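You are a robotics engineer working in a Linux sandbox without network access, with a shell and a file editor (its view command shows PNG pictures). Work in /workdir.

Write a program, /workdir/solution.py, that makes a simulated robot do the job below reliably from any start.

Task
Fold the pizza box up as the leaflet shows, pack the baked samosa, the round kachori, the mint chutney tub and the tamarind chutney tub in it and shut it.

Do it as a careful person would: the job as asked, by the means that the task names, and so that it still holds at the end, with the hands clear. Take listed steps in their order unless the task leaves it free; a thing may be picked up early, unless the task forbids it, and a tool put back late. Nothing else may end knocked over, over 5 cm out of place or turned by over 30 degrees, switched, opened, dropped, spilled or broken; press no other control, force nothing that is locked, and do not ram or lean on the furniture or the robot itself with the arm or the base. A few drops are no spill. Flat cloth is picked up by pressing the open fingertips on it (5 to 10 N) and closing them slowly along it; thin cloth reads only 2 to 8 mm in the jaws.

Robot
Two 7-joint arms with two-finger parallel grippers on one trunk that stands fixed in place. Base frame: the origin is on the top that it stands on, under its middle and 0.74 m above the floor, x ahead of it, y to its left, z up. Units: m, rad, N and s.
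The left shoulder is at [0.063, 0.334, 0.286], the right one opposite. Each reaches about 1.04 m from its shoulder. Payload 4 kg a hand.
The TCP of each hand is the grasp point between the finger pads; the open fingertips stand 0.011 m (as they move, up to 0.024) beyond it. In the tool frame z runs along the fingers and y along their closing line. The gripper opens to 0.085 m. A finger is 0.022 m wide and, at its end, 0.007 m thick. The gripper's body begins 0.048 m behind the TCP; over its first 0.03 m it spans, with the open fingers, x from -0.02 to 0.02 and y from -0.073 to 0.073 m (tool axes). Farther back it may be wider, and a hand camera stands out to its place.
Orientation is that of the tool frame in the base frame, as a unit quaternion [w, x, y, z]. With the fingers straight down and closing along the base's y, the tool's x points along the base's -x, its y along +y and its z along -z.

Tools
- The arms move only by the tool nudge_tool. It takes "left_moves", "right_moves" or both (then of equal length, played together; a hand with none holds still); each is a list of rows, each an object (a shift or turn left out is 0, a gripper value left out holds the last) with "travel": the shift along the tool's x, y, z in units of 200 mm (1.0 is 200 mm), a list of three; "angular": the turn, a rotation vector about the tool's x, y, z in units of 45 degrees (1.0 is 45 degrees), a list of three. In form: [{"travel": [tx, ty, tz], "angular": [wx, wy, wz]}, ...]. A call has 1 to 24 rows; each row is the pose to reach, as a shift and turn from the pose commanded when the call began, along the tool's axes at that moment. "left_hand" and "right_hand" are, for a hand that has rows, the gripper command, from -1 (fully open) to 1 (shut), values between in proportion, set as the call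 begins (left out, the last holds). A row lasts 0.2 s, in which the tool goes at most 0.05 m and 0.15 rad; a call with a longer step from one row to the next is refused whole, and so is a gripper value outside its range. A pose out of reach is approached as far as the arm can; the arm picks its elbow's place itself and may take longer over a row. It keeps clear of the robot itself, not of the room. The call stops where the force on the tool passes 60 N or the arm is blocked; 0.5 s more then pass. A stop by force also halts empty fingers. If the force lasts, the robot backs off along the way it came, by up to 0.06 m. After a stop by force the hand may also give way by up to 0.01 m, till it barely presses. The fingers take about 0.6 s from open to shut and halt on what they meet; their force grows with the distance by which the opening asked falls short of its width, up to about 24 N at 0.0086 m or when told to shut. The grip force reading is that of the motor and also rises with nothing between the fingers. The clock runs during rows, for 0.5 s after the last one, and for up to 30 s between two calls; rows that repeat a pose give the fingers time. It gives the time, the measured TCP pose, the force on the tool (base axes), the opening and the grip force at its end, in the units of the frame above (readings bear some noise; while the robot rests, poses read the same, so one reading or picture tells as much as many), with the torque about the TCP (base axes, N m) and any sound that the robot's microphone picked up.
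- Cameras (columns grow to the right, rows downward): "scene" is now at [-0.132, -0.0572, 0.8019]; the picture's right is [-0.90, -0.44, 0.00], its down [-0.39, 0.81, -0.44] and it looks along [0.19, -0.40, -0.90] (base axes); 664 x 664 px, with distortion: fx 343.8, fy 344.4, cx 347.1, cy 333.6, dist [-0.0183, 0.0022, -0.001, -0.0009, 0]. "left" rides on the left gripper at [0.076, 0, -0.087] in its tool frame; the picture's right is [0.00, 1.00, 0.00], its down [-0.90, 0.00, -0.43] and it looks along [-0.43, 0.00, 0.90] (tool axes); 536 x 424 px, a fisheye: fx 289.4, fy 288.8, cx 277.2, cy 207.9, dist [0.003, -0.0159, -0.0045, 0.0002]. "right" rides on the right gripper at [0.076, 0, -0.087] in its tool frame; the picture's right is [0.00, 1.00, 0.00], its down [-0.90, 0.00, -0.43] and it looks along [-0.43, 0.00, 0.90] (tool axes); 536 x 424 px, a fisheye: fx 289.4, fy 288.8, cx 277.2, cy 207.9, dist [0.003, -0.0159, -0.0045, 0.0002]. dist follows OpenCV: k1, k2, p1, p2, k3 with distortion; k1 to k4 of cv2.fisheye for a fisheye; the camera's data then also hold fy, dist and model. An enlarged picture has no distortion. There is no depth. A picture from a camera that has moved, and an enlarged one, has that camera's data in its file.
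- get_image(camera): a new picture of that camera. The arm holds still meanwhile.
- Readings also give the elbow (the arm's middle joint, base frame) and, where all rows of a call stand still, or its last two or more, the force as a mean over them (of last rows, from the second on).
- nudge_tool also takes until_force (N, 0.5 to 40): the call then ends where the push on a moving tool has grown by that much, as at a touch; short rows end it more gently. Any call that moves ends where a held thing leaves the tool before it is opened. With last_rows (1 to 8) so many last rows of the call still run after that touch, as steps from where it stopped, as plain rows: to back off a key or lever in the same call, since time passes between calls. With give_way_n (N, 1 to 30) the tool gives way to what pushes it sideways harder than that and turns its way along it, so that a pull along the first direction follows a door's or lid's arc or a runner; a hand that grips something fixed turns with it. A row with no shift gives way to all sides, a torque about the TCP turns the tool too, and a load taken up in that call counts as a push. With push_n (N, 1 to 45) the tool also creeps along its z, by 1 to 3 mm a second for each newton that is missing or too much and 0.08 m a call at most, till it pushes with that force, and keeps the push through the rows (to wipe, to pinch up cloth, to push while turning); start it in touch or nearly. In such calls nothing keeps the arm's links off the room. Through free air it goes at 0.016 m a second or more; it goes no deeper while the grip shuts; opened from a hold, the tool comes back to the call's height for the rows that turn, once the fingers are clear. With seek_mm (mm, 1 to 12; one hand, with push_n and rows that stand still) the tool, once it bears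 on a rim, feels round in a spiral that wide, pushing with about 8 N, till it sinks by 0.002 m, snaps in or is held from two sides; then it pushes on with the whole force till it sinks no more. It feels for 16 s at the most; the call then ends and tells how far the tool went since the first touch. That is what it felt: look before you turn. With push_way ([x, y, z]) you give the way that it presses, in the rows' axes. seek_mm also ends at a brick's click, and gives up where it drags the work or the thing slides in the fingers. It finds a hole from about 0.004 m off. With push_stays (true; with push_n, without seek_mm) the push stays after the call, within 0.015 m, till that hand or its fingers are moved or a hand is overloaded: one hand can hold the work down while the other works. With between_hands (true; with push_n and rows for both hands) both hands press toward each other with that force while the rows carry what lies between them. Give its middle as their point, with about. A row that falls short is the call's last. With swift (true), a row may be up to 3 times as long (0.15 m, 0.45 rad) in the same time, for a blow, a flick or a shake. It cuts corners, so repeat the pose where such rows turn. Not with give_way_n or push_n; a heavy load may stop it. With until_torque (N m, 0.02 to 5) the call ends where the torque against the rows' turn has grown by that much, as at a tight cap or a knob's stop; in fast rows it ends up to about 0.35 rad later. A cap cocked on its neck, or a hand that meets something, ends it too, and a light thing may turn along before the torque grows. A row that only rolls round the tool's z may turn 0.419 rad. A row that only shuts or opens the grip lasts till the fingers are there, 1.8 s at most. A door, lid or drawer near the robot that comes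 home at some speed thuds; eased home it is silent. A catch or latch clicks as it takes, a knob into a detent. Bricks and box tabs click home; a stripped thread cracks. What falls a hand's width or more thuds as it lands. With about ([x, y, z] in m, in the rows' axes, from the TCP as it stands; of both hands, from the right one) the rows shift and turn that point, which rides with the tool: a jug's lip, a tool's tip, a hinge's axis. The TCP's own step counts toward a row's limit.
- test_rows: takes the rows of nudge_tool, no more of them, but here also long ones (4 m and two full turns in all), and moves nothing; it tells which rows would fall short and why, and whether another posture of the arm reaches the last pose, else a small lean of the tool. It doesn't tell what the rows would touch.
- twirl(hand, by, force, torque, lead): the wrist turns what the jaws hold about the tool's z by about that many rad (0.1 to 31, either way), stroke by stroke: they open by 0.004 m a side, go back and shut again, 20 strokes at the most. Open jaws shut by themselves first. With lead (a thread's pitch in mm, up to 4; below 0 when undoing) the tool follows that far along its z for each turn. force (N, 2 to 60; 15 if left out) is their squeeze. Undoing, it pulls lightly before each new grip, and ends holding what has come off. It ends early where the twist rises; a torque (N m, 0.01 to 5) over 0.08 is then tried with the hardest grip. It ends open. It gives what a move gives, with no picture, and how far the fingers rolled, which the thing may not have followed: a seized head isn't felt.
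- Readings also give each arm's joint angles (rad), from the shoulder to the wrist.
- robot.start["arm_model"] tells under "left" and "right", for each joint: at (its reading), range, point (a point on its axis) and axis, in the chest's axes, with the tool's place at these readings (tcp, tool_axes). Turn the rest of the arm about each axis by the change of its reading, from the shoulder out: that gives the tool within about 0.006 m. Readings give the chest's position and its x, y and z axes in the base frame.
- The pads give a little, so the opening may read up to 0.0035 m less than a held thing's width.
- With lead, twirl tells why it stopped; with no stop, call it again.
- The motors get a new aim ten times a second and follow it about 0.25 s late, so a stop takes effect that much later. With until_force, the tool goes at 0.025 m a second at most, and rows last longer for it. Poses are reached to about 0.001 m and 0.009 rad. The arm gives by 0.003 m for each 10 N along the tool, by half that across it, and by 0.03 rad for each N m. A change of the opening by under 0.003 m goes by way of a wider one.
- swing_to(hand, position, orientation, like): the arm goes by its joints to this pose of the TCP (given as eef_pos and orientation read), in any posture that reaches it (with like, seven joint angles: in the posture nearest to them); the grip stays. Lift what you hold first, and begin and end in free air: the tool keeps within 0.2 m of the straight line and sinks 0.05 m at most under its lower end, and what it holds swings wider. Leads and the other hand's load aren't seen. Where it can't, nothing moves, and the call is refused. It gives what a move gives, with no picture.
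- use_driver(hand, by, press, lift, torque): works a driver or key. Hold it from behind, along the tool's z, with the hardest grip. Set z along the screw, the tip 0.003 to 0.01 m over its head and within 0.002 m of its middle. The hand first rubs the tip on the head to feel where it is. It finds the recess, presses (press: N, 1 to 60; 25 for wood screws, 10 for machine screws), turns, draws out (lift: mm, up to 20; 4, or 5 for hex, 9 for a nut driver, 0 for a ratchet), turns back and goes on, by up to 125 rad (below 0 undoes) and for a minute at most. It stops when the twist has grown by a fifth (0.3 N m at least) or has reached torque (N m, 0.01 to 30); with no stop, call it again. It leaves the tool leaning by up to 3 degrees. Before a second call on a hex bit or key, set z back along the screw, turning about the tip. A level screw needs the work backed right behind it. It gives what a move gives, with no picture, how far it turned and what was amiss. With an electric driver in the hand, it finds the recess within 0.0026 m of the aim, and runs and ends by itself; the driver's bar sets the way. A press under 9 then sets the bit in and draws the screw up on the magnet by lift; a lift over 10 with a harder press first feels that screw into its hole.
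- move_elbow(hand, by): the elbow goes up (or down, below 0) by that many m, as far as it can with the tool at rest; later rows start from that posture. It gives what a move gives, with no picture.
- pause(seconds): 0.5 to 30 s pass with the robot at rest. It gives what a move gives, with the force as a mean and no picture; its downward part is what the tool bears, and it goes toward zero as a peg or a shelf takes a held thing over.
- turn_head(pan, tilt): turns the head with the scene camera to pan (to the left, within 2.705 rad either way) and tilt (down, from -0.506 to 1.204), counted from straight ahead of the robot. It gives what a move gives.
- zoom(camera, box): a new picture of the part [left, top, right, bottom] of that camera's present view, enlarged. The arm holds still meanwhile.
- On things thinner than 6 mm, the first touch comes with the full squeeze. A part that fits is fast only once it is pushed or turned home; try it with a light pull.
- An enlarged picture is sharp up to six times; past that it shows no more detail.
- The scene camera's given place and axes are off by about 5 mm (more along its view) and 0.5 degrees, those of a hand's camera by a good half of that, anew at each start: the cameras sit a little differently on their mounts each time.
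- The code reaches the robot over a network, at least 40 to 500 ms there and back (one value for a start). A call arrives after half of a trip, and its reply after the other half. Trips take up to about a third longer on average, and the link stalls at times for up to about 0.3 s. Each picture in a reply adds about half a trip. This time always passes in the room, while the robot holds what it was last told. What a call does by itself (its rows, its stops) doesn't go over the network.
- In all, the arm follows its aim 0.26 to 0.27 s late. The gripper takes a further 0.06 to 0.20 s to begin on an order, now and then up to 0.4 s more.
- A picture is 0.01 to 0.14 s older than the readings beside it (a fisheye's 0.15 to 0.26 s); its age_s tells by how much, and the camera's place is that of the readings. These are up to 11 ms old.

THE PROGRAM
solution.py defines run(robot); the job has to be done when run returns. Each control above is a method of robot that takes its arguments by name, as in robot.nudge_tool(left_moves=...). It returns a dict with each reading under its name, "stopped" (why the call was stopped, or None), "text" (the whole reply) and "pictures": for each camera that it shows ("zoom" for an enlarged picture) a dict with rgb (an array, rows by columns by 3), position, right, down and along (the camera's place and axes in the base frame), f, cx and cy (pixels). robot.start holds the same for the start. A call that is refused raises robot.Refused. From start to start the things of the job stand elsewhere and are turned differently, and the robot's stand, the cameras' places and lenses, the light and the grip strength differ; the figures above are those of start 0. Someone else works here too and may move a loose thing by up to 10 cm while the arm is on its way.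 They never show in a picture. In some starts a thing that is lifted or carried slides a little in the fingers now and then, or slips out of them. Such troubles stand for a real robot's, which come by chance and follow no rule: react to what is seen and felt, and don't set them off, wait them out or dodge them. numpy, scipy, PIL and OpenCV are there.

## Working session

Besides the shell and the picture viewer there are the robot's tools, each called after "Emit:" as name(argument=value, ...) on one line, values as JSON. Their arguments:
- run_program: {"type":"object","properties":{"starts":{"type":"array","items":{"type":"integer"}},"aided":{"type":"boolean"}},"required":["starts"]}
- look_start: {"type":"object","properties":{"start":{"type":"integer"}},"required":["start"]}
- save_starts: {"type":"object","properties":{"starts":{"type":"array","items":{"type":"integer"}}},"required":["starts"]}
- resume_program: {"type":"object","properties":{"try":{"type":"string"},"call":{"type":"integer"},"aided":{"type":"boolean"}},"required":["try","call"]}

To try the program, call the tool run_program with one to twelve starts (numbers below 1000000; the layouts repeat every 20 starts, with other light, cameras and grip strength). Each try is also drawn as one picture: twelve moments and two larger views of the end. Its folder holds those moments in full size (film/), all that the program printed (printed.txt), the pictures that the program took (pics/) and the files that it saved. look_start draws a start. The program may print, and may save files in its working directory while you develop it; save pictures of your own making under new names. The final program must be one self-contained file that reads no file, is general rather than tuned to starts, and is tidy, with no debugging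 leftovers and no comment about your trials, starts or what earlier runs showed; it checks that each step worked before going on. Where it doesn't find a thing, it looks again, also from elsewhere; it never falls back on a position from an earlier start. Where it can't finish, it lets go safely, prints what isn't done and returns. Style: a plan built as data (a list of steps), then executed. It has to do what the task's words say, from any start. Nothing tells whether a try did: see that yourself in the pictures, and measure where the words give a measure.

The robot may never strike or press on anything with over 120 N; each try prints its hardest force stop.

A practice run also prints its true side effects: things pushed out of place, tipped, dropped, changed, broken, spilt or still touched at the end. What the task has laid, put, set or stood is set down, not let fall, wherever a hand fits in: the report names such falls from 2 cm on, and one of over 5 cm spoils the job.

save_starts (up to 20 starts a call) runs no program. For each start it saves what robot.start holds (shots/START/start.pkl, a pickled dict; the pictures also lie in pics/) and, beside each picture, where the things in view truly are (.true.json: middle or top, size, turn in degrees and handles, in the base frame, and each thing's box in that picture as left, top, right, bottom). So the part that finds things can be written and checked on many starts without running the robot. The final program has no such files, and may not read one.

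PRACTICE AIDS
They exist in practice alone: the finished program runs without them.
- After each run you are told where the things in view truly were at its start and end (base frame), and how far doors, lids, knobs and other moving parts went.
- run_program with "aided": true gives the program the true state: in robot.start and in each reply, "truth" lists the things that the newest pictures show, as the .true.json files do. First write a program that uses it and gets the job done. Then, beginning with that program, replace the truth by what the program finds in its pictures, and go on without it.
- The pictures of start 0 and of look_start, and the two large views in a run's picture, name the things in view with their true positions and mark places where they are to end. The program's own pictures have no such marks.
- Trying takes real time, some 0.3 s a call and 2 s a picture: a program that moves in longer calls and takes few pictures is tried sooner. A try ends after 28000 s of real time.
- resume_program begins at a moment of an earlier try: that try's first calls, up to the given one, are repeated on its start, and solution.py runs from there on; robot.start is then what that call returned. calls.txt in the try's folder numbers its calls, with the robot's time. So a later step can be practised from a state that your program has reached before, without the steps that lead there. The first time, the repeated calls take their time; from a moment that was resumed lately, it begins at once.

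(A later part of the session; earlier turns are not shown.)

```bash
cd /workdir/dev; cat src/60_folds.py
```

```text
# ---------------------------------------------------------------- two hands on the box

HOLD_FORCE = 33.0                # with which the holding hand presses the box on the counter
GENTLY = 0.004                   # length of a row that lands a finger on something hard


class Grip:
    """One hand at work on the box. Its poses and forces are in the box's frame."""

    def __init__(self, rig, choice, origin):
        self.rig, self.hand, self.style, self.origin = rig, choice.hand, choice.style, origin
        self.way_in, self.way_out = list(inv(origin) @ choice.poses), []

    def go(self, poses, stride=0.046):
        self.rig.go(self.hand, self.origin @ np.array(poses), stride=stride)

    def aim(self):
        return inv(self.origin) @ self.rig.aim[self.hand]

    def pose(self):
        return inv(self.origin) @ self.rig.pose(self.hand)

    def force(self):
        return self.rig.force(self.hand) @ self.origin[:3, :3]

    def land(self):
        """Set the shut fingers down at the end of the way in."""
        *above, spot = self.way_in
        self.way_out = self.way_in[::-1]
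        self.go(above[1:] + line(above[-1], raised(spot, -0.012), 1.5 * GENTLY), stride=0.025)
        if self.force()[2] < 3:
            raise Failed("the box was not felt under the holding hand")

    def leave(self):
        if self.way_out:
            self.rig.move(self.hand, self.origin @ np.array(self.way_out), stride=0.04)

    def strain(self):
        return (self.pose() - self.aim())[:3, 3]

    def press(self, force, sideways=(0, 0), seconds=0):
        """Press down with this force, or as hard as the arm can, while leaning against a sideways push.

        A crease sets the more, the longer it is pressed.
        """
        turn = self.origin[:3, :3]
        give = turn.T @ self.rig.arms[self.hand].give(self.rig.joints(self.hand)) @ turn
        for _ in range(4):
            wanted = self.strain() + give @ ((*sideways, force) - self.force())
            step = self.strain() - wanted * min(1, MOST_STRAIN / norm(wanted))
            if norm(step) < 0.0025:
                break
            self.way_out.insert(0, self.aim())
            self.go([shift(*step * min(1, 0.016 / norm(step))) @ self.aim()], stride=0.008)
        if seconds:
            self.rig.call("pause", seconds=seconds)

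    def catch_edge(self, finger, reach, push):
        """Slide a fingertip along the counter till it pushes on a panel's edge with about this force.

        finger(u, z) is the tool u out and z up from the panel's crease. Returns the edge's u, how far
        the aim lies beyond it, and the z that keeps the fingertip on the counter.
        """
        down, lean = -0.003, (push - 3) / STIFFNESS + 0.003
        outward = (finger(1, 0) - finger(0, 0))[:3, 3]
        self.go([finger(reach + 0.009, z) for z in (0.012, 0.005, 0.002, 0, down)], stride=0.03)
        down += np.clip((self.force()[2] - 4) / STIFFNESS, -0.0015, 0.001)
        for _ in range(4):
            self.go([finger(reach - lean, down)], stride=GENTLY)
            force = self.force() @ outward
            if force > 0.9 * push:
                edge = reach + (self.pose() - finger(reach, 0))[:3, 3] @ outward
                return edge, edge - reach + lean, down
            lean += min((1.1 * push - force) / STIFFNESS * 1.4, 0.006)
        raise Failed("the panel's edge was not felt")

    def lift_edge(self, finger, reach, push, scrub):
        """Lift a panel that lies flat to 65 degrees.

        Friction on the edge lifts it at first, by the angle scrub. The panel then springs back to a
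        little above the counter, and the fingertip takes it again, now from below its edge.
        """
        edge, lean, down = self.catch_edge(finger, reach, push)

        def arc(inward, sink, angles):
            return [finger((edge - inward) * cos(a), max((edge - inward) * sin(a) - sink, down)) for a in angles]

        clear = finger(edge + 0.005, 0.3 * reach * sin(scrub))
        self.go(arc(lean, 0.002, scrub * np.array([0, 0.2, 0.45, 0.7, 1, 1, 0.65]))
                + [clear] + line(clear, finger(edge + 0.005, down), 0.8 * GENTLY))
        self.go([finger(edge, down)] + arc(0.8 * lean, 0.0045, (0, 8, 14, 21)) + arc(0.5 * lean, 0.0045, (30, 41, 53, 65)))
        if self.force() @ (finger(1, 0) - finger(0, 0))[:3, 3] < 0.08 / reach:
            raise Failed("its edge slipped off the finger")


# ---------------------------------------------------------------- the folds
# A style lists the values that a pose may be varied by, each with its cost in metres of clearance.

LEANS = {0: 0, 12: 0.004, -12: 0.004, 24: 0.012, -24: 0.012}
STOOPS = {0: 0, 9: 0.007, 18: 0.022}
FLIPS = {1: 0, -1: 0}
TURNS = dict.fromkeys(range(0, 360, 30), 0)
TILTS = {15: 0, 27: 0.001, 37: 0.003, 46: 0.005, 55: 0.009}


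def poker(spot, lean, stoop, flip):
    """The shut tool with its narrow side facing along -x of the spot and its lowest corner on the spot."""
    return (spot @ rx(lean) @ ry(-stoop) @ shift(PAD_HALF, PAD_THICK * np.sign(lean), tip_length(0))
            @ rz(90 + 90 * flip) @ DOWN)


def presser(turn, tilt):
    """The shut tool, tilted towards a heading, with its lowest edge at the origin."""
    return rz(turn) @ ry(tilt) @ DOWN @ shift(PAD_HALF * np.sign(tilt), 0, -tip_length(0))


class Fold:
    """A fold that one hand makes while the other holds the box down, planned in the box's frame.

    A kind of fold says by which styles and path the working hand goes, which panels it touches, where the
    other may press, what states the box passes through, and which outcomes a look has to tell apart,
    the wanted one first.
    """

    footing = 0.03               # how far inside the counter's edge the holding hand must press
    push = 6                     # with which the holding hand leans against the working one; 0 if a light hold will do
    ranges = 0.98, 0.94          # how far from their shoulders the working and the holding hand are strong enough
    together = slice(None)       # the working hand's poses that the holding hand has to be clear of
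    remedy = ()                  # the kind of fold that is made again when this one fails

    def __init__(self, name, angles):
        self.name, self.box = name, Box(np.eye(4), angles)
        self.held, self.crease, self.reach = self.box, self.box.crease(name), length_of(name)
        self.describe()
        self.passes = [self.held] + [self.held.folded(state) for state in self.states]
        self.bulk = np.concatenate([box.points() for box in self.passes])

    def work(self):
        return Ways(self.path, self.styles).avoiding([self.held], self.touched, slack=0.012, first_ball=4)

    def holds(self):
        def path(spot, turn, tilt):
            return [shift(*spot, CARD + z) @ presser(turn, tilt) for z in (0.075, 0.012, 0)]

        return Ways(path, [self.spots, TURNS, TILTS]).avoiding(self.passes, ["floor"])

    def finger(self, style, u, z):
        """The tool with its fingertip u out and z up from the crease."""
        return poker(self.crease @ shift(u, style[0], z), *style[1:4])

    def take_hold(self, holder):
        holder.land()

    def tighten(self, holder):
        if self.push:
            holder.press(HOLD_FORCE, -self.push * self.crease[:2, 0])

    def is_made(self, angles):
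        return angles[self.name] > self.least


class Flap(Fold):
    """A flat panel is lifted by its edge and pressed right over; it springs back by about half."""

    def on_arc(self, style, angle):
        radius = self.reach - 0.0085
        return self.finger(style, radius * cos(angle) + 0.0015 * sin(angle), radius * sin(angle) - 0.0015 * cos(angle))

    def path(self, *style):
        return [self.finger(style, self.reach + 0.01, 0.08), self.finger(style, self.reach + 0.01, 0),
                self.on_arc(style, 90), self.on_arc(style, self.most), raised(self.on_arc(style, 90), 0.05)]

    def lift(self, worker):
        style = worker.style
        if self.box.angles[self.name] < 22:
            worker.lift_edge(functools.partial(self.finger, style), self.reach, 15, 32)
        else:
            worker.go([self.finger(style, self.reach + 0.01, 0.008)] + [self.on_arc(style, a) for a in range(13, 66, 13)], 0.03)


class Side(Flap):
    most, least = 175, 80

    def describe(self):
        ears = [self.name.replace("side", end + " ear") for end in ("front", "back")]
        self.touched = [self.name] + ears
        self.styles = [{0: 0, 0.03: 0.006, -0.03: 0.006, 0.06: 0.015, -0.06: 0.015}, LEANS, STOOPS, FLIPS]
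        self.spots = {(-self.crease[0, 0] * x, y): 0.3 * abs(y) for x in (0.01, 0.04) for y in (-0.03, 0, 0.03)}
        self.states = [{self.name: angle, **dict.fromkeys(ears, -35 * (angle > 90))} for angle in (50, 92, 160)]
        self.outcomes = [self.states[1]] + [{self.name: angle} for angle in (0, 15, 35, 60)]

    def make(self, worker, holder):
        style = worker.style
        self.lift(worker)
        worker.go([self.on_arc(style, a) for a in (78, 92, 106, 120, 134)]
                  + [self.finger(style, -0.042, 0.022), self.finger(style, -0.049, 0.010)])
        worker.press(28, seconds=7.5)
        worker.go([self.finger(style, -0.046, 0.006), self.finger(style, -0.044, 0.018)], stride=0.015)
        worker.go([self.on_arc(style, a) for a in range(145, 60, -13)] + [self.finger(style, 0.03, 0.1)])


class Wing(Flap):
    """The holding hand presses the lid flat, which rocks the tray up behind it."""

    most, rest, least = 168, 100, 85

    def describe(self):
        box = self.box.folded({"lid": self.box.angles["lid"] / 2})
        self.held = box.moved(box.folded({"back wall": 0, "lid": 0}).panels()["lid"] @ inv(box.panels()["lid"]))
        self.crease, self.touched = self.held.crease(self.name), [self.name, "lid"]
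        side = round(self.crease[0, 0])
        self.styles = [{-side * y: 0.2 * abs(y + 0.01) for y in (0.01, -0.01, -0.035)}, LEANS, STOOPS, FLIPS]
        self.states = [{self.name: angle} for angle in (self.rest, self.most)]
        self.outcomes = [{self.name: angle} for angle in (self.rest, 0, 0.25 * self.rest, 0.5 * self.rest)]

    def holds(self):
        wall, lid = self.box.angles["back wall"], self.box.angles["lid"]
        slopes = [(a, lid) for a in np.linspace(wall + 22, 0, 7)] + [(0, 4), (0, 0)]
        lids = [self.box.folded({"back wall": a, "lid": b}).panels()["lid"] for a, b in slopes]

        def path(spot, turn, tilt):
            return [shift(*place(pose, (*spot, CARD / 2))) @ presser(turn, tilt) for pose in lids]

        ways = Ways(path, [{(0.085, 0): 0, (0.085, 0.015): 0.001, (0.085, -0.015): 0.001}, TURNS, TILTS])
        return ways.avoiding(self.passes, ["lid", "back wall"])

    def make(self, worker, holder):
        style = worker.style
        self.lift(worker)
        worker.go([self.on_arc(style, a) for a in [*range(78, self.most, 14), self.most]])
        if self.most > 160:
            worker.press(14, seconds=3)
        worker.go([self.on_arc(style, a) for a in np.arange(self.most - 14, 0.36 * self.most, -13)]
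                  + [self.finger(style, 0.045, 0.05), self.finger(style, 0.045, 0.1)])


class LidFlap(Wing):
    """The flap gets only half a fold: its spring against the front wall is what keeps the lid shut."""

    most, rest, least = 110, 53, 35


class Ear(Fold):
    """An ear is swept round almost to its side wall, so that it springs back to about square.

    The fingertip keeps low and turns with the ear: a higher push would tip the wall and jam the ear.
    """

    most, seconds, rest, least = 162, 0, 84, 55
    push, ranges = 0, (np.inf, np.inf)

    def describe(self):
        self.side, self.end = (1 if "right" in self.name else -1), (-1 if "front" in self.name else 1)
        self.first = 20 if self.box.angles[self.name] > 70 else -68
        self.touched = [self.name, PANELS[self.name].parent]
        self.styles = [{(0, 0): 0.004, (10, 0): 0, (20, 0): 0, (30, 0): 0.004, (20, 10): 0.008, (30, 10): 0.008}, FLIPS]
        self.spots = {(x, -self.end * y): 0 for x in (-0.04, 0, 0.04) for y in (0, 0.03)}
        self.states = [{self.name: angle} for angle in (self.rest, 30, 125)]
        self.outcomes = [{self.name: angle} for angle in (self.rest, -35, -15, 10)]

    def finger(self, style, angle, radius=0.038, z=0.007):
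        (lean, inward), flip = style
        side, end = self.side, self.end
        along, normal = np.array([-side * sin(angle), end * cos(angle), 0]), np.array([side * cos(angle), end * sin(angle), 0])
        turn = rx(-end * lean) @ ry(-side * inward) @ rz(side * end * np.clip(angle, -25, 140) + 90 + 90 * flip) @ DOWN
        depth, low = np.abs(np.array([normal, (0, 0, 1)]) @ turn[:3, :2]) @ (PAD_HALF, PAD_THICK)
        tip = (side * 0.0915, end * 0.0935, z + low) + radius * along + (depth + CARD / 2) * normal
        return shift(*tip) @ turn @ shift(z=-tip_length(0))

    def path(self, *style):
        return ([self.finger(style, self.first, 0.05, z) for z in (0.08, 0.007)]
                + [self.finger(style, a) for a in np.linspace(max(self.first, -25), self.most, 6)] + [self.finger(style, 60, z=0.08)])

    def make(self, worker, holder):
        finger = functools.partial(self.finger, worker.style)
        worker.go([finger(self.first, 0.05), finger(self.first + 18, 0.044)]
                  + [finger(a) for a in [*range(self.first + 34, self.most, 14), self.most]], stride=0.03)
        if self.seconds:
            worker.rig.call("pause", seconds=self.seconds)
        worker.go([finger(a) for a in range(146, 60, -14)] + [finger(60, z=0.08)], stride=0.03)


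class FirmEar(Ear):
    """A back ear is set past square, so that it cannot hold the back wall down.

    That takes a push which the side walls stand only after the front wall has locked them.
    """

    most, seconds, rest = 172, 6, 98


class Front(Fold):
    """The front wall is stood up and the inner wall rolled down over the ears till its tabs click in."""

    span = 0.1067                # from the front crease to the inner wall's edge
    least, ranges = 75, (0.9, 0.85)

    def describe(self):
        self.touched = FRONT_STRIP
        self.styles = [{0: 0}, LEANS, {0: 0}, FLIPS]
        self.spots = {(x, y): 0.04 * abs(x) for x in (-0.04, 0, 0.04) for y in (0.025, 0.05)}
        self.states = [dict(zip(FRONT_STRIP, angles)) for angles in ((45, 0, 0), (90, 10, 10), (90, 70, 50))]
        self.outcomes = [dict(zip(FRONT_STRIP, angles)) for angles in ((90, 90, 90), (0, 0, 0), (20, 8, 8), (35, 20, 20), (48, 46, 45))]
        self.outcomes[0].update({side + part: 90 for side in HANDS for part in (" side", " front ear")})

    def stroke(self, style, *points):
        return [self.finger(style, u / 1000, z / 1000) for u, z in points]

    def path(self, *style):
        return self.stroke(style, (117, 100), (117, 0), (60, 70), (-21, 90), (-59, 32), (-28, 14), (-40, 100))

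    def make(self, worker, holder):
        stroke = functools.partial(self.stroke, worker.style)
        if self.box.angles["wall top"] > 30:
            worker.go(stroke((50, 62), (25, 62), (13, 65), (0, 68), (-20, 66), (-35, 58), (-44, 48), (-50, 36)), stride=0.02)
        else:
            if self.box.angles["front wall"] < 12:
                worker.lift_edge(functools.partial(self.finger, worker.style), self.span, 12, 24)
            else:
                worker.go(stroke((117, 6), (95, 12), (85, 40), (65, 65), (40, 84)), stride=0.03)
            worker.go(stroke(*ROLL_PATH), stride=0.012)
        worker.go(stroke((-56, 18), (-47, 9), (-42, 5)), stride=0.012)
        self.drive_home(worker, holder, stroke)

    def drive_home(self, worker, holder, stroke):
        """The tabs scrape over the floor, and the box gives way a little: the holding hand tells how far."""
        origin, anchor = worker.origin, tips(holder.pose())

        def follow():
            worker.origin = origin @ shift(*(tips(holder.pose()) - anchor)[:2])

        holder.press(HOLD_FORCE + 4, (0, -12))
        for u, z in ((-35, 5), (-26, 13), (-20, 17), (-14, 20), (-9, 22), (-4, 24), (1, 26), (6, 28), (11, 30)):
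            follow()
            worker.go(stroke((u, z)), stride=0.005)
            follow()
            home = place(inv(self.crease), tips(worker.pose()))[0] + PAD_HALF > -0.0105
            if home or norm(worker.force()) > 42 or norm(worker.strain()) > MOST_STRAIN - 0.002:
                break
        worker.go(stroke((-30, z - 5), (-40, 30), (-40, 75)), stride=0.02)
        holder.press(25)
        follow()
        worker.go(stroke((-15, 75), (-15, 59), (-15, 55), (-15, 52), (-15, 49)), stride=0.02)
        if worker.force()[2] > 4:
            worker.press(20, seconds=0.5)
        worker.go(stroke((-16, 60), (-16, 120)))


ROLL_PATH = ((12, 90), (-20, 92), (-38, 82), (-44, 64), (-50, 46), (-68, 36))


class Lid(Fold):
    """The back wall and the lid are stood up; they spring back more than half way.

    Friction on its edge lifts the lid off the counter, so that a slanting finger gets under it.
    """

    hinge, span = length_of("back wall"), length_of("lid") + length_of("flap")
    least, remedy, ranges = 10, FirmEar, (np.inf, 0.94)

    def describe(self):
        self.touched = ["flap", "lid"]
        self.styles = [{0: 0, 0.04: 0.004, -0.04: 0.004}, LEANS, FLIPS, {35: 0, 25: 0.008}]
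        self.spots = {(x, y): 0.04 * abs(x) for x in (-0.04, 0, 0.04) for y in (-0.04, -0.01)}
        self.states = [{"back wall": angle, "lid": 26} for angle in (0, 40, 80)]
        self.outcomes = [{"back wall": wall, "lid": lid, "flap": flap} for wall, lid, flap in ((26, 15, 11), (0, 0, 0), (0, 10, 8), (0, 28, 11), (0, 50, 11))]

    def finger(self, style, u, z):
        return poker(self.crease @ shift(self.hinge + u, style[0], z), style[1], 0, style[2])

    def under(self, style, wall, lid=None, radius=0.208, below=0.015):
        lid = min(14 + wall, 24) if lid is None else lid
        u, z = self.hinge * cos(wall) + radius * cos(wall + lid), self.hinge * sin(wall) + radius * sin(wall + lid)
        return poker(self.crease @ shift(u, style[0], z - below * cos(wall + lid)), style[1], -style[3], style[2])

    def path(self, *style):
        under = functools.partial(self.under, style)
        return [self.finger(style, self.span + 0.01, 0.08), self.finger(style, self.span + 0.01, 0), under(0, 0, self.span + 0.02, -0.03),
                under(30), under(60), under(92), under(20, radius=self.span + 0.03, below=-0.02)]

    def make(self, worker, holder):
        finger, under, span = functools.partial(self.finger, worker.style), functools.partial(self.under, worker.style), self.span
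        if self.box.angles["lid"] < 9:
            edge, lean, down = worker.catch_edge(finger, span, 9)

            def arc(inward, angles):
                return [finger((edge - inward) * cos(a), max((edge - inward) * sin(a) - 0.003, down)) for a in angles]

            worker.go(arc(lean, (1.5, 5, 10, 17, 25, 34, 27)) + arc(0, [18]) + arc(-0.007, [11]), stride=0.035)
        slant = 2 * PAD_HALF * sin(worker.style[3]) + 0.004
        worker.go([under(0, 0, span + 0.03, -0.028), under(0, 0, span + 0.02, -slant), under(0, 0, 0.21, -slant)]
                  + [under(a) for a in (0, 10, 20, 32, 44, 56, 68, 80, 88, 92, 92, 92)], stride=0.035)
        worker.go([under(a) for a in range(80, 19, -12)]
                  + [under(18, radius=span + 0.03), under(20, radius=span + 0.03, below=-0.06)], stride=0.04)


class Shut(Fold):
    """One hand swings the lid over and presses it down. The other stops the box from sliding, then tucks the flap in."""

    footing, together, push, ranges = -np.inf, slice(-2, None), 0, (np.inf, np.inf)

    def describe(self):
        self.first = min(self.box.angles["back wall"] + 0.8 * self.box.angles["lid"], 56)
        self.touched = LID_STRIP
        self.styles = [LEANS, {0: 0, -10: 0.004}, FLIPS]
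        self.states = [self.swung(angle) for angle in (60, 90, 120, 150, 180)]
        self.outcomes = [{"back wall": wall, "lid": lid, "flap": flap} for wall, lid, flap in
                         ((89, 93, 87), (20, 10, 53), (40, 25, 55), (50, 45, 58), (70, 60, 60), (88, 70, 70))]

    @staticmethod
    def swung(angle):
        wall = min(90, angle, 50 + (angle - 50) * 0.68)
        return {"back wall": wall, "lid": angle - wall}

    def behind(self, style, angle, radius=None, below=None):
        """The finger on the back of the lid at this angle, on its edge at first and then nearer its hinge."""
        radius = radius or np.interp(angle, (88, 98, 128, 160), (length_of("lid"), 0.16, 0.125, 0.1))
        below = (0.018 * (angle < 90) if below is None else below) - 2 * PAD_HALF * max(0, sin(angle - 180 - style[1]))
        lid = self.box.folded(self.swung(angle)).panels()["lid"]
        return poker(shift(*place(lid, (radius, 0, -CARD / 2)) - (0, 0, below)) @ rz(90), *style)

    @staticmethod
    def before(style, y, z):
        return poker(shift(0, y, z - 2 * PAD_HALF * sin(style[1])) @ rz(-90), *style)

    def path(self, *style):
        return [self.behind(style, self.first, 0.205, below) for below in (-0.07, 0.025)] + [self.behind(style, a) for a in (60, 88, 130, 180)]

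    def holds(self):
        def path(*style):
            return [self.before(style, y, z) for y, z in ((-0.125, 0.11), (-0.125, 0.025), (-0.14, 0.085), (-0.068, 0.059))]

        return Ways(path, [LEANS, {-10: 0, -20: 0.004}, FLIPS]).avoiding([self.box], slack=0.012, first_ball=4)

    def is_made(self, angles):
        return angles["back wall"] + angles["lid"] > 174

    def take_hold(self, holder):
        holder.way_out = [self.before(holder.style, -0.13, 0.12)]
        holder.go([self.before(holder.style, y, 0.025) for y in (-0.125, -0.1)], stride=0.025)

    def make(self, worker, holder):
        behind, before = functools.partial(self.behind, worker.style), functools.partial(self.before, holder.style)

        def crease_at(angle):
            return 0.095 + length_of("lid") * cos(angle)

        worker.go([worker.way_in[1]] + [behind(a) for a in [*np.linspace(self.first, 58, 4), *range(68, 119, 10)]], stride=0.025)
        holder.go([before(-0.125, 0.03), before(-0.14, 0.085)], stride=0.025)
        worker.go([behind(a) for a in (128, 138, 148, 160)], stride=0.02)
        holder.go([before(-0.112, 0.077), before(-0.098, 0.065), before(crease_at(160) + 0.008, 0.059)], stride=0.012)
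        for angle, over in ((166, 0.008), (171, 0.007), (176, 0.003)):
            holder.go([before(crease_at(angle) + over, 0.059)], stride=0.006)
            worker.go([behind(angle)], stride=0.006)
        holder.go([before(-0.115, 0.062), before(-0.125, 0.12)], stride=0.02)
        worker.go([behind(180)], stride=0.006)
        worker.press(14, seconds=2)
        worker.go([behind(180, below=-0.01), behind(180, below=-0.1)], stride=0.02)
```

```bash
cd /workdir/dev; cat src/70_schedule.py
```

```text
# ---------------------------------------------------------------- moving things about

SLANTS = {0: 0, 15: 0.002, -15: 0.002, 30: 0.006, -30: 0.006}
WALL_GRIP = 0.04                 # opening with which the jaws come down over a wall
GRASP, HOVER = 0.027, 0.09       # height of the TCP at a snack, and how far above that a snack is carried
LOOSE, LOAD = 0.066, 0.03        # opening that frees a snack, and how far a snack hangs below the TCP


@functools.cache
def fingertip(turn, tilt):
    return shift(y=0.06, z=CARD) @ presser(turn, tilt)


@functools.cache
def wall_grip(side, lean, flip):
    return shift(side * 0.093, 0, 0.022) @ rx(lean) @ shift(z=tip_length(0)) @ rz(90 * flip) @ DOWN


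def walls_up(box):
    return {side: 0 for side, name in ((1, "right side"), (-1, "left side")) if box.angles[name] > 70}


def effort(start, goal):
    return norm(goal[:2, 3] - start[:2, 3]) + 0.002 * abs(wrap(heading(goal) - heading(start)))


def track(start, goal, count):
    """The poses of a thing that slides straight from start to goal."""
    turn, travel = wrap(heading(goal) - heading(start)), goal[:3, 3] - start[:3, 3]
    return np.array([shift(*start[:3, 3] + s * travel) @ rz(heading(start) + s * turn) for s in np.linspace(0, 1, count)])


def slide_ways(box, goal):
    """Ways to slide the box: by a wall in the jaws or, while it is flat, under the fingertips."""
    stops = np.array([raised(box.pose, 0.08), *track(box.pose, goal, 5), raised(goal, 0.08)])
    if walls_up(box):
        return Ways(lambda *style: stops @ wall_grip(*style), [walls_up(box), LEANS, FLIPS], WALL_GRIP)
    return Ways(lambda *style: stops @ fingertip(*style), [TURNS, SLANTS])


def jaw_ways(spot, turns, width, box):
    """Ways for the jaws to come down on a spot and go up again."""
    def path(turn, tilt):
        return [spot @ shift(z=GRASP + z) @ turns[turn] @ ry(tilt) @ DOWN for z in (HOVER, 0, HOVER)]

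    ways = Ways(path, [dict.fromkeys(range(len(turns)), 0), {tilt: 3 * cost for tilt, cost in SLANTS.items()}], width)
    return ways.avoiding([box], ["floor"], slack=0.008)


ROUND_GRASPS = [rz(turn) for turn in range(0, 360, 45)]
CORNER_GRASPS = [rz(corner) @ shift(0.004) @ rz(turn) for corner in (0, 120, 240) for turn in (90, -90)]


# ---------------------------------------------------------------- the plan

Step = namedtuple("Step", "stage kind name")
PLAN = [                         # the steps of one stage may come in any order; those without a kind pack a snack
    Step(1, Side, "left side"), Step(1, Side, "right side"),
    Step(2, Ear, "left front ear"), Step(2, Ear, "right front ear"),
    Step(2, Ear, "left back ear"), Step(2, Ear, "right back ear"),
    Step(3, Front, "front wall"),
    Step(4, FirmEar, "left back ear"), Step(4, FirmEar, "right back ear"),
    Step(5, Lid, "back wall"),
    Step(6, Wing, "left wing"), Step(6, Wing, "right wing"), Step(6, LidFlap, "flap"),
    Step(7, None, "baked samosa"), Step(8, None, "round kachori"),
    Step(9, None, "mint chutney tub"), Step(10, None, "tamarind chutney tub"),
    Step(11, Shut, "lid"),
]
SLOTS = {name: shift(0.036 * x, 0.036 * y, CARD) for name, (x, y) in zip(SNACKS, ((-1, 1), (1, -1), (1, 1), (-1, -1)))}

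Visit = namedtuple("Visit", "merit legs pose steps zone")
Mishap = namedtuple("Mishap", "step pose")


def gap_to(zone, places):
    """How far places on the counter are from a zone of discs (x, y, radius)."""
    return (cdist(places[..., :2], zone[:, :2]) - zone[:, 2]).min(1)


def footprint(points):
    return np.c_[points[:, :2], np.full(len(points), 0.02)]


class Scheduler:
    """Works out where the box has to lie for each step. It leaves the snacks out of account: they can be moved."""

    def __init__(self, planner):
        self.planner, self.scene, self.mishaps = planner, planner.scene, []
        self.columns = np.array([TRUNK[0, :2]] + [arm.shoulder[:2] for arm in planner.rig.arms.values()])
        wanted = {step: step.kind(step.name, {}).outcomes[0] for step in PLAN if step.kind}
        self.folds = {step: step.kind(step.name, [item for other in wanted for item in wanted[other].items()
                                                  if other != step and other.stage <= step.stage]) for step in wanted}
        self.puts = [jaw_ways(slot, ROUND_GRASPS[1::2], LOOSE, self.folds[PLAN[-1]].box) for slot in SLOTS.values()]

    def clearance(self, points, poses):
        """How far the box's points are, at each pose, from the clutter, the robot's columns and from toppling off.

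        Card that lies flat passes under the columns.
        """
        placed = points @ poses[:, :3, :3].swapaxes(1, 2) + poses[:, None, :3, 3]
        columns = norm(placed[:, points[:, 2] > 0.008, None, :2] - self.columns, axis=-1).min(1, initial=1) - 0.055
        footing = np.minimum(self.scene.inland(poses[:, :3, 3]) - 0.04, self.scene.inland(placed.mean(1)) - 0.03)
        return np.c_[self.scene.clutter(placed).min(1), columns, footing]

    def can_slide(self, box, goal):
        gap = self.clearance(box.shape(), track(box.pose, goal, int(effort(box.pose, goal) / 0.015) + 2))
        if (gap < np.minimum(0.008, gap[0] - 0.003)).any():
            return False
        ways = slide_ways(box, goal)
        return any(choice.score > 0.02 for hand in HANDS for choice in self.planner.rank(hand, ways, skip=SNACKS, keep=1))

    def places(self, box):
        """Places that the box can be slid to, the nearest first, as (effort, poses on the way). Flat, it is not turned."""
        dice = np.random.default_rng(len(self.mishaps))
        count, turn = (2000, 120) if walls_up(box) else (6000, 0)
        scatter = dice.normal(size=(count, 3)) * dice.uniform(0.05, 1, (count, 1)) * (0.3, 0.5, turn)
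        poses = np.array([shift(x, y) @ box.pose @ rz(turn) for x, y, turn in scatter])
        poses = np.concatenate([part[self.clearance(box.shape(), part).min(1) > 0.012] for part in np.array_split(poses, 10)])
        _, spread = np.unique(np.round(np.c_[poses[:, :2, 3] / 0.025, poses[:, :2, 0] * 5]), axis=0, return_index=True)
        tree = [(0.0, [box.pose])]
        yield tree[0]
        for pose in sorted(poses[spread], key=lambda pose: effort(box.pose, pose)):
            links = sorted((spent + 0.15 + effort(way[-1], pose), effort(way[-1], pose), i) for i, (spent, way) in enumerate(tree))
            for spent, _, i in links[:3] + sorted(links[3:], key=lambda link: link[1])[:2]:
                if self.can_slide(Box(tree[i][1][-1], box.angles), pose):
                    tree.append((spent, tree[i][1] + [pose]))
                    yield tree[-1]
                    break

    def prospect(self, step, pose):
        """How well a step can be done with the box at this pose, and the zone that has to be free of snacks for it."""
        fold = self.folds[step]
        pair = self.clearance(fold.bulk, pose[None]).min() > 0.004 and self.planner.pair(fold, pose, SNACKS)
        if not pair:
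            return -1, None
        score, worker, holder = pair
        for ways in self.puts * (step.kind is Shut):
            score = min(score, 3 * max([put.score for hand in HANDS for put in self.planner.rank(hand, ways, pose, SNACKS)], default=-1))
        balls = np.r_[worker.balls.reshape(-1, 4), holder.balls.reshape(-1, 4)]
        zone = np.r_[footprint(place(pose, fold.bulk)), balls[balls[:, 2] - balls[:, 3] < 0.05][:, [0, 1, 3]]]
        return score - 0.025 * sum(mishap.step == step and effort(mishap.pose, pose) < 0.05 for mishap in self.mishaps), zone

    def visit(self, box, spent, way, todo, least):
        """What can be done after the box has been slid this way: as many of the next steps as score enough."""
        steps, scores, zones = [], [], []
        for _, stage in itertools.groupby(todo, key=lambda step: step.stage):
            stage = list(stage)
            for step in stage:
                score, zone = self.prospect(step, way[-1])
                if score > least:
                    steps, scores, zones = steps + [step], scores + [score], zones + [zone]
            if not set(stage) <= set(steps):
                break
        if not steps:
            return None
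        zones += [footprint(place(pose, box.shape())) for leg in zip(way, way[1:])
                  for pose in track(*leg, int(effort(*leg) / 0.04) + 2)]
        zone = np.concatenate(zones)
        snacks = np.array([pose[:2, 3] for pose in self.scene.snacks.values()])
        merit = (len(steps) + 10 * np.mean(scores) + 10 * min(scores) - spent * (2 if walls_up(box) else 4)
                 - 0.3 * (gap_to(zone, snacks) < 0.045).sum() - (gap_to(zone, self.columns) < 0.035).sum())
        return Visit(merit, way[1:], way[-1], steps, zone)

    def schedule(self, todo):
        """The visits that get these steps done. The snacks are packed where the box is going to be shut."""
        box, visits, folds = self.scene.box, [], [step for step in todo if step.kind]
        while folds:
            for least in (0.055, 0.0):
                found = filter(None, (self.visit(box, spent, way, folds, least) for spent, way in self.places(box)))
                visit = max(itertools.islice(found, 25), key=lambda visit: visit.merit, default=None)
                if visit:
                    break
            else:
                if visits:
                    return visits
                raise Failed(f"there is no place where the hands can work on the {folds[0].name}")
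            box = Box(visit.pose, box.angles)
            for step in visit.steps:
                box = box.folded(self.folds[step].outcomes[0])
            folds = [step for step in folds if step not in visit.steps]
            visits.append(visit._replace(steps=[step for step in todo if step in visit.steps or not (step.kind or folds)]))
        return visits

    def transfers(self, name, start, goal):
        """(score, pick, put) for the ways to take a snack from start to goal, the best first."""
        grasps = CORNER_GRASPS if name == "baked samosa" else ROUND_GRASPS
        ends = jaw_ways(start, grasps, OPEN, self.scene.box), jaw_ways(goal, ROUND_GRASPS, LOOSE, self.scene.box)
        found = []
        for hand in HANDS:
            picks, puts = [self.planner.rank(hand, ways, skip=[name], keep=40) for ways in ends]
            found += [(pick.score + put.score - 0.01 * effort(pick.poses[0], put.poses[0]), pick, put)
                      for pick in picks for put in puts if pick.style[1] == put.style[1]]
        return sorted(found, key=lambda transfer: -transfer[0])

    def free_spots(self, name, zones, slot):
        """Spots to put a snack aside on, the best first: outside as many zones as may be, and within reach of its slot."""
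        scene, start = self.scene, self.scene.snacks[name]
        spots = GROUND[::3, ::3].reshape(-1, 3)
        spots = spots[(scene.inland(spots) > 0.05) & (scene.distance(spots + (0, 0, 0.02), [name]) > 0.06)
                      & (cdist(spots[:, :2], self.columns).min(1) > 0.11) & (spots[:, 0] > 0.03)
                      & (norm(spots - start[:3, 3], axis=1) < 1.3)
                      & (gap_to(np.r_[zones[0], footprint(scene.box.points())], spots) > 0.06)]
        costs = (norm(spots - start[:3, 3], axis=1) + norm(spots - slot[:3, 3], axis=1)
                 + sum(0.5 * (gap_to(zone, spots) < 0.06) for zone in zones))
        found, relays = [], 0
        for i in np.argsort(costs):
            there = all(norm(spots[i] - spots[j]) > 0.05 for _, j in found) and self.transfers(name, start, shift(*spots[i]))
            if there:
                onward = self.transfers(name, shift(*spots[i]), slot)
                found.append((10 * there[0][0] + (10 * onward[0][0] if onward else -2) - costs[i], i))
                relays += bool(onward)
            if relays == 8 or len(found) == 30:
                break
        return [shift(*spots[i]) for _, i in sorted(found, reverse=True)]
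```

```bash
cd /workdir/dev; cat src/80_job.py
```

```text
# ---------------------------------------------------------------- looking

@functools.cache
def views(turns=(0, 180)):
    """Ways to point a hand at the box, in the box's frame. The picture's long side should lie along the box."""
    def path(bearing, tilt, turn, skew):
        return [shift(y=0.06) @ rz(bearing) @ ry(tilt) @ rz(turn + skew - bearing) @ shift(z=0.3) @ DOWN]

    return Ways(path, [dict.fromkeys(range(0, 360, 45), 0), {12: 0, 24: 0.002, 36: 0.008, 48: 0.02},
                       dict.fromkeys(turns, 0), {0: 0, 30: 0.003, -30: 0.003, 60: 0.01, -60: 0.01}])


class Observer:
    """Moves the hands through free air and keeps the scene up to date."""

    def __init__(self, robot):
        self.rig, self.scene = Rig(robot), Scene()
        self.planner = Planner(self.rig, self.scene)
        self.fixes, self.greys = {camera: np.zeros(6) for camera in HANDS + ("scene",)}, {}

    @property
    def box(self):
        return self.scene.box

    def travel(self, moves):
        rig = self.rig
        for hand, rows, width in moves:
            rig.go(hand, rows + rows[-1:] * 2, width, stride=0.05)
            self.unwind(hand)
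            lift = rig.arms[hand].elbow_up(rig.pose(hand)[None])[0][0] - rig.elbow(hand)
            if norm(lift) > 0.04 and not Arm.is_wound(rig.joints(hand)):
                rig.call("move_elbow", hand=hand, by=float(lift[2] + 0.01))

    def unwind(self, hand):
        rig, posture = self.rig, Arm.unwound(self.rig.joints(hand))
        if norm(posture - rig.joints(hand)) > 1 and rig.laden != hand and rig.aim[hand][2, 3] > 0.18 and self.planner.can_swing(hand, posture):
            rig.swing(hand, posture)

    def reach(self, choices, width):
        """Bring a hand to the start of the best choice that there is a route to, and return that choice."""
        for choice in sorted(choices, key=lambda choice: -choice.score):
            for moves, _ in self.planner.approaches(self.planner.stances(), choice, width):
                self.travel(moves)
                return choice
        return None

    def stand_back(self, hand, keep_off=(), least_rows=0):
        """Take a hand to a view of the box, or else aside. Tells whether it has the view."""
        planner = self.planner
        for rise in (0.08, 0.12, 0):
            stances = planner.stances()
            view = next(planner.retreats(stances, hand, views(), self.box.pose, keep_off, least_rows), None)
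            found = view or next(planner.retreats(stances, hand, rests(hand), keep_off=keep_off), None)
            higher = not found and rise and planner.route(stances, hand, [raised(stances[hand].pose, rise)], 0.0)
            self.travel((found or higher or [[]])[0])
            if not higher:
                return bool(view)

    def photo(self, camera):
        robot = np.concatenate([balls for hand in HANDS for balls in (self.rig.balls(hand), self.rig.arms[hand].stub)])
        photo = Photo(self.rig.picture(camera), camera, robot, self.fixes[camera])
        return photo.develop(self.greys[camera]) if camera in self.greys else photo

    def sweep_head(self):
        for pan in sorted((-1.3, 0, 1.3), key=lambda pan: abs(pan - np.sign(self.rig.reading["head pan, tilt"][0]))):
            self.rig.call("turn_head", pan=pan, tilt=1.1)
            yield self.photo("scene")

    def sweep_hands(self, x, turn):
        for y in (0.12, 0.36, 0.6, 0.85):
            for hand in HANDS:
                ways = Ways(lambda flip: [shift(x, SIDE[hand] * y, HIGH) @ rz(turn + flip) @ DOWN], [{0: 0, 180: 0.05}])
                if self.reach(self.planner.rank(hand, ways), 0.0):
                    yield self.photo(hand)

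    def develop(self, photos, counter):
        for camera in {photo.camera for photo in photos} - set(self.greys):
            self.greys[camera] = grey_of([photo for photo in photos if photo.camera == camera], counter)
        return [photo.develop(self.greys[photo.camera]) for photo in photos]

    def survey(self):
        """Find the counter, the flat box, the snacks and everything that is in the way."""
        scene, close = self.scene, []
        for hand in HANDS:
            self.travel([Move(hand, [raised(self.rig.aim[hand], max(0, HIGH - self.rig.aim[hand][2, 3]))], 0.0)])
        wide = self.develop(list(self.sweep_head()), level_grid((0.15, 0), 0.25, CELL, 0))
        scene.find_counter(wide)
        for x, turn in ((0.33, 180), (0.3, 0), (0.55, 180)):
            close += self.develop(list(self.sweep_hands(x, turn)), GROUND[scene.bare])
            scene.snacks = spot_snacks(wide + close)
            missing = [name for name in SNACKS if name not in scene.snacks] + ["box"] * (not scene.find_blank(close))
            if not missing:
                return scene.carve(wide + close + list(self.sweep_head()))
        raise Failed("not in sight: " + ", ".join(missing))

    def calibrate(self):
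        """Both hands look at the flat box from both sides, which tells how their cameras sit."""
        photos = []
        for hand in HANDS:
            for turn in (0, 180):
                if self.reach(self.planner.rank(hand, views((turn,)), self.box.pose), 0.0):
                    photos.append(self.photo(hand))
        self.scene.box = refine(photos, self.box, {}, calibrate=True) if photos else self.box

    def look(self, outcomes=({},)):
        """Fit the box to what the hands see, from other places if need be, and note snacks that have moved."""
        for _ in range(3):
            photos = [self.photo(hand) for hand in HANDS]
            box = fit_box(photos, self.box, outcomes)
            if agreement(photos, box) > 0.5:
                self.scene.move_box(box)
                return self.scene.move_snacks(spot_snacks(photos))
            for hand in HANDS:
                self.stand_back(hand, least_rows=4)
        raise Failed("the box is not in sight")

    def look_for(self, name):
        """Look for a snack from above where it was, then all along the counter."""
        ways = Ways(lambda turn: [self.scene.snacks[name] @ shift(z=HIGH) @ rz(turn) @ DOWN], [TURNS])
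        choice = self.reach([choice for hand in HANDS for choice in self.planner.rank(hand, ways)], 0.0)
        for photo in itertools.chain([self.photo(choice.hand)] if choice else [], self.sweep_hands(0.33, 180)):
            if name in self.scene.move_snacks(spot_snacks([photo]), lost=name):
                return
        raise Failed(f"the {name} is not in sight")


# ---------------------------------------------------------------- the job

SETBACKS = 20                    # how many failed attempts the job puts up with


class Job(Observer):
    """Carries the plan out. Each action checks its own result and raises Failed if it went wrong."""

    def __init__(self, robot):
        super().__init__(robot)
        self.scheduler, self.todo = Scheduler(self.planner), list(PLAN)
        self.calibrated = self.forewarned = False

    def work(self):
        while self.todo:
            visits = self.scheduler.schedule(self.todo)
            try:
                while visits:
                    self.pay(visits)
                    visits.pop(0)
            except Failed as error:
                print("Setback:", error)
                self.scheduler.mishaps.append(Mishap(next(step for step in visits[0].steps if step.kind and step in self.todo), visits[0].pose))
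                if len(self.scheduler.mishaps) > SETBACKS:
                    raise
                self.let_go()
                for hand in HANDS:
                    self.stand_back(hand)
                self.look()

    def pay(self, visits):
        """Make the first of the visits: clear its zone, slide the box there and do its steps."""
        zones, last = [visit.zone for visit in visits], visits[-1].pose
        for name, pose in list(self.scene.snacks.items()):
            if gap_to(zones[0], pose[None, :3, 3])[0] < 0.045 and not self.scene.is_packed(name):
                self.put_aside(name, zones, last @ SLOTS[name])
        for pose in visits[0].legs:
            self.slide(pose)
        if not self.calibrated:
            self.calibrate()
            self.calibrated = True
        for step in visits[0].steps:
            self.fold(step) if step.kind else self.pack(step.name, zones)
            self.todo.remove(step)
            self.planner.failed.clear()

    def let_go(self):
        """Set down what a hand still carries, and lift the hands out of the work."""
        for hand in sorted(HANDS, key=lambda hand: abs(self.rig.force(hand)[2])):
            self.withdraw(hand)

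    def withdraw(self, hand):
        rig = self.rig
        if rig.laden == hand:
            rig.move(hand, [raised(rig.aim[hand], GRASP - 0.003 - rig.aim[hand][2, 3])], until_force=4)
            rig.laden = None
        if rig.aim[hand][2, 3] < 0.13:
            if rig.squeezing(hand):
                rig.move(hand, [rig.aim[hand]], rig.opening(hand) + 0.02)
            rig.move(hand, [raised(rig.aim[hand], 0.14 - rig.aim[hand][2, 3])], stride=0.025)

    def check_box(self, hand):
        """A last look from close by, in case the box was moved while the hand was on its way."""
        self.forewarned = not self.forewarned and has_moved(self.photo(hand), self.box, np.r_[self.scene.snack_balls(), TRUNK + (0, 0, 0, 0.02)])
        if self.forewarned:
            raise Failed("the box is not where it was")

    def slide(self, goal):
        """Slide the box to a pose. Under the fingertips it slips, so it takes more than one stroke."""
        rig, gain = self.rig, 1.3
        for _ in range(7):
            start, gripped = self.box.pose, bool(walls_up(self.box))
            miss = goal[:3, 3] - start[:3, 3]
            if (effort(start, goal) if gripped else norm(miss)) < 0.012:
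                return
            stroke = unit(miss) * min(gain * norm(miss), 0.22)
            ways = slide_ways(self.box, goal if gripped else shift(*stroke) @ start)
            choice = self.reach([choice for hand in HANDS for choice in self.planner.rank(hand, ways, keep=6)], ways.width)
            if not choice:
                raise Failed("no hand can slide the box")
            self.check_box(choice.hand)
            hand, (_, *way, above) = choice.hand, choice.poses
            if gripped:
                rig.go(hand, way[:1], stride=0.03)
                rig.go(hand, way[:1], 0.0)
                rig.go(hand, way[1:], stride=0.02)
                rig.go(hand, way[-1:], WALL_GRIP)
                rig.go(hand, [above])
                self.scene.move_box(Box(goal, self.box.angles))
            else:
                rig.go(hand, [raised(way[0], z) for z in (0.01, -0.005, -0.005)], stride=0.025)
                rig.go(hand, [raised(pose, -0.005) for pose in way[1:]], stride=0.012)
                rig.go(hand, [raised(way[-1], 0.004), above])
                self.scene.move_box(self.box.moved(shift(*stroke / gain)))
            self.stand_back(hand)
            self.look()
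            gain = np.clip(norm(stroke) / (norm(self.box.pose[:3, 3] - start[:3, 3]) + 1e-3), 1.1, 1.8)
        raise Failed("the box did not slide into place")

    def team_up(self, fold):
        """Choices for the working and the holding hand, and the moves that bring each to its start."""
        planner, resting = self.planner, self.box
        for _, worker, holder in itertools.islice(iter(lambda: planner.pair(fold, resting.pose), None), 14):
            for to_hold, stances in itertools.islice(planner.approaches(planner.stances(), holder, 0.0), 2):
                self.scene.box = fold.held.moved(resting.pose)
                found = planner.route(stances, worker.hand, worker.poses, 0.0)
                self.scene.box = resting
                if found:
                    return worker, holder, to_hold, found[0]
                planner.frown_on(worker)
            planner.frown_on(holder)
        raise Failed(f"the hands have no room to fold the {fold.name}")

    def fold(self, step):
        fold, resting = step.kind(step.name, self.box.angles), self.box
        work, hold, to_hold, to_work = self.team_up(fold)
        worker, holder = Grip(self.rig, work, resting.pose), Grip(self.rig, hold, resting.pose)
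        self.travel(to_hold)
        self.check_box(holder.hand)
        self.scene.box, self.rig.heard, in_view = fold.held.moved(resting.pose), "", False
        try:
            fold.take_hold(holder)
            self.travel(to_work)
            fold.tighten(holder)
            fold.make(worker, holder)
            self.scene.box = self.box.folded(fold.outcomes[0])
            in_view = self.stand_back(worker.hand, hold.balls)
        except Failed as error:
            print("Setback:", error)
            self.withdraw(worker.hand)
        self.scene.box = resting.folded(fold.outcomes[0])
        holder.leave()
        for hand in [holder.hand] + [worker.hand] * (not in_view):
            self.stand_back(hand)
        self.scene.box = resting
        self.look(fold.outcomes)
        if not fold.is_made(self.box.angles):
            self.planner.frown_on(work, hold)
            self.todo = [other for other in PLAN if other in self.todo or other.kind is fold.remedy]
            raise Failed(f"the {step.name} did not stay folded")

    def pack(self, name, zones):
        """Put a snack in its slot, by way of a spot on the counter if no hand reaches both."""
        slot = self.box.pose @ SLOTS[name]
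        if not self.scene.is_packed(name):
            if not self.plan_transfer(name, slot):
                self.put_aside(name, zones, slot)
            self.transfer(name, slot)

    def put_aside(self, name, zones, slot):
        spot = next((spot for spot in self.scheduler.free_spots(name, zones, slot)[:6] if self.plan_transfer(name, spot)), None)
        if spot is None:
            raise Failed(f"there is no free spot for the {name}")
        self.transfer(name, spot)

    def plan_transfer(self, name, goal):
        """The pick and the put for taking a snack to the goal, and the moves that lead to each; or None."""
        planner, transfers = self.planner, self.scheduler.transfers(name, self.scene.snacks[name], goal)
        for hand in dict.fromkeys(pick.hand for _, pick, _ in transfers):
            for _, pick, put in [transfer for transfer in transfers if transfer[1].hand == hand][:40:8]:
                for fetch, stances in itertools.islice(planner.approaches(planner.stances(), pick, OPEN), 2):
                    for carry, _ in planner.approaches(stances, put, LOOSE, LOAD):
                        return pick, put, fetch, carry
        return None

    def transfer(self, name, goal):
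        """Pick a snack up and set it down on the goal."""
        rig, scene = self.rig, self.scene
        for _ in range(4):
            known, planned = scene.snacks[name], self.plan_transfer(name, goal)
            if not planned:
                raise Failed(f"no hand can move the {name}")
            pick, put, fetch, carry = planned
            self.travel(fetch)
            if name not in scene.move_snacks(spot_snacks([self.photo(pick.hand)], known[:3, 3], 0.16)):
                self.look_for(name)
                continue
            seen = scene.snacks[name]
            turn = wrap(3 * (heading(seen) - heading(known))) / 3 * (name == "baked samosa")
            if effort(known, shift(*seen[:3, 3]) @ rz(heading(known) + turn / 3)) < 0.02:
                break
        else:
            raise Failed(f"the {name} is not where it was seen")
        hand, grasp = pick.hand, shift(*seen[:3, 3]) @ rz(turn) @ shift(*-known[:3, 3]) @ pick.poses[1]
        rig.go(hand, [raised(grasp, 0.035)], stride=0.03)
        if rig.touch(hand, grasp, 12):
            raise Failed(f"the fingers met something beside the {name}")
        rig.go(hand, [grasp], 0.0)
        self.check_grip(hand, name)
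        rig.laden = hand
        try:
            rig.go(hand, [raised(grasp, HOVER)], stride=0.03)
            self.check_grip(hand, name)
            self.travel(next(self.planner.approaches(self.planner.stances(), put, LOOSE, LOAD), [carry])[0])
            rig.go(hand, [raised(put.poses[1], 0.015)], stride=0.025)
            self.check_grip(hand, name)
        except Failed:
            scene.snacks[name] = shift(*rig.pose(hand)[:2, 3])
            raise
        rig.touch(hand, raised(put.poses[1], -0.002), 3)
        rig.laden, scene.snacks[name] = None, goal
        rig.go(hand, [rig.aim[hand]], rig.opening(hand) + 0.014)
        rig.go(hand, put.poses[2:], stride=0.03)
        scene.move_snacks(spot_snacks([self.photo(hand)], goal[:3, 3], 0.1))
        if effort(goal, shift(*scene.snacks[name][:3, 3]) @ rz(heading(goal))) > 0.03:
            raise Failed(f"the {name} is not where it was set down")

    def check_grip(self, hand, name):
        if not 0.035 < self.rig.opening(hand) < 0.062:
            raise Failed(f"the {name} is not in the jaws")


def run(robot):
    job = Job(robot)
    try:
        job.survey()
        job.work()
        print("The box is folded, packed and shut.")
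    except (Failed, robot.Refused) as error:
        job.let_go()
        print(f"Stopped: {error}. Not done:", ", ".join(("fold the " if step.kind else "pack the ") + step.name for step in job.todo))
```

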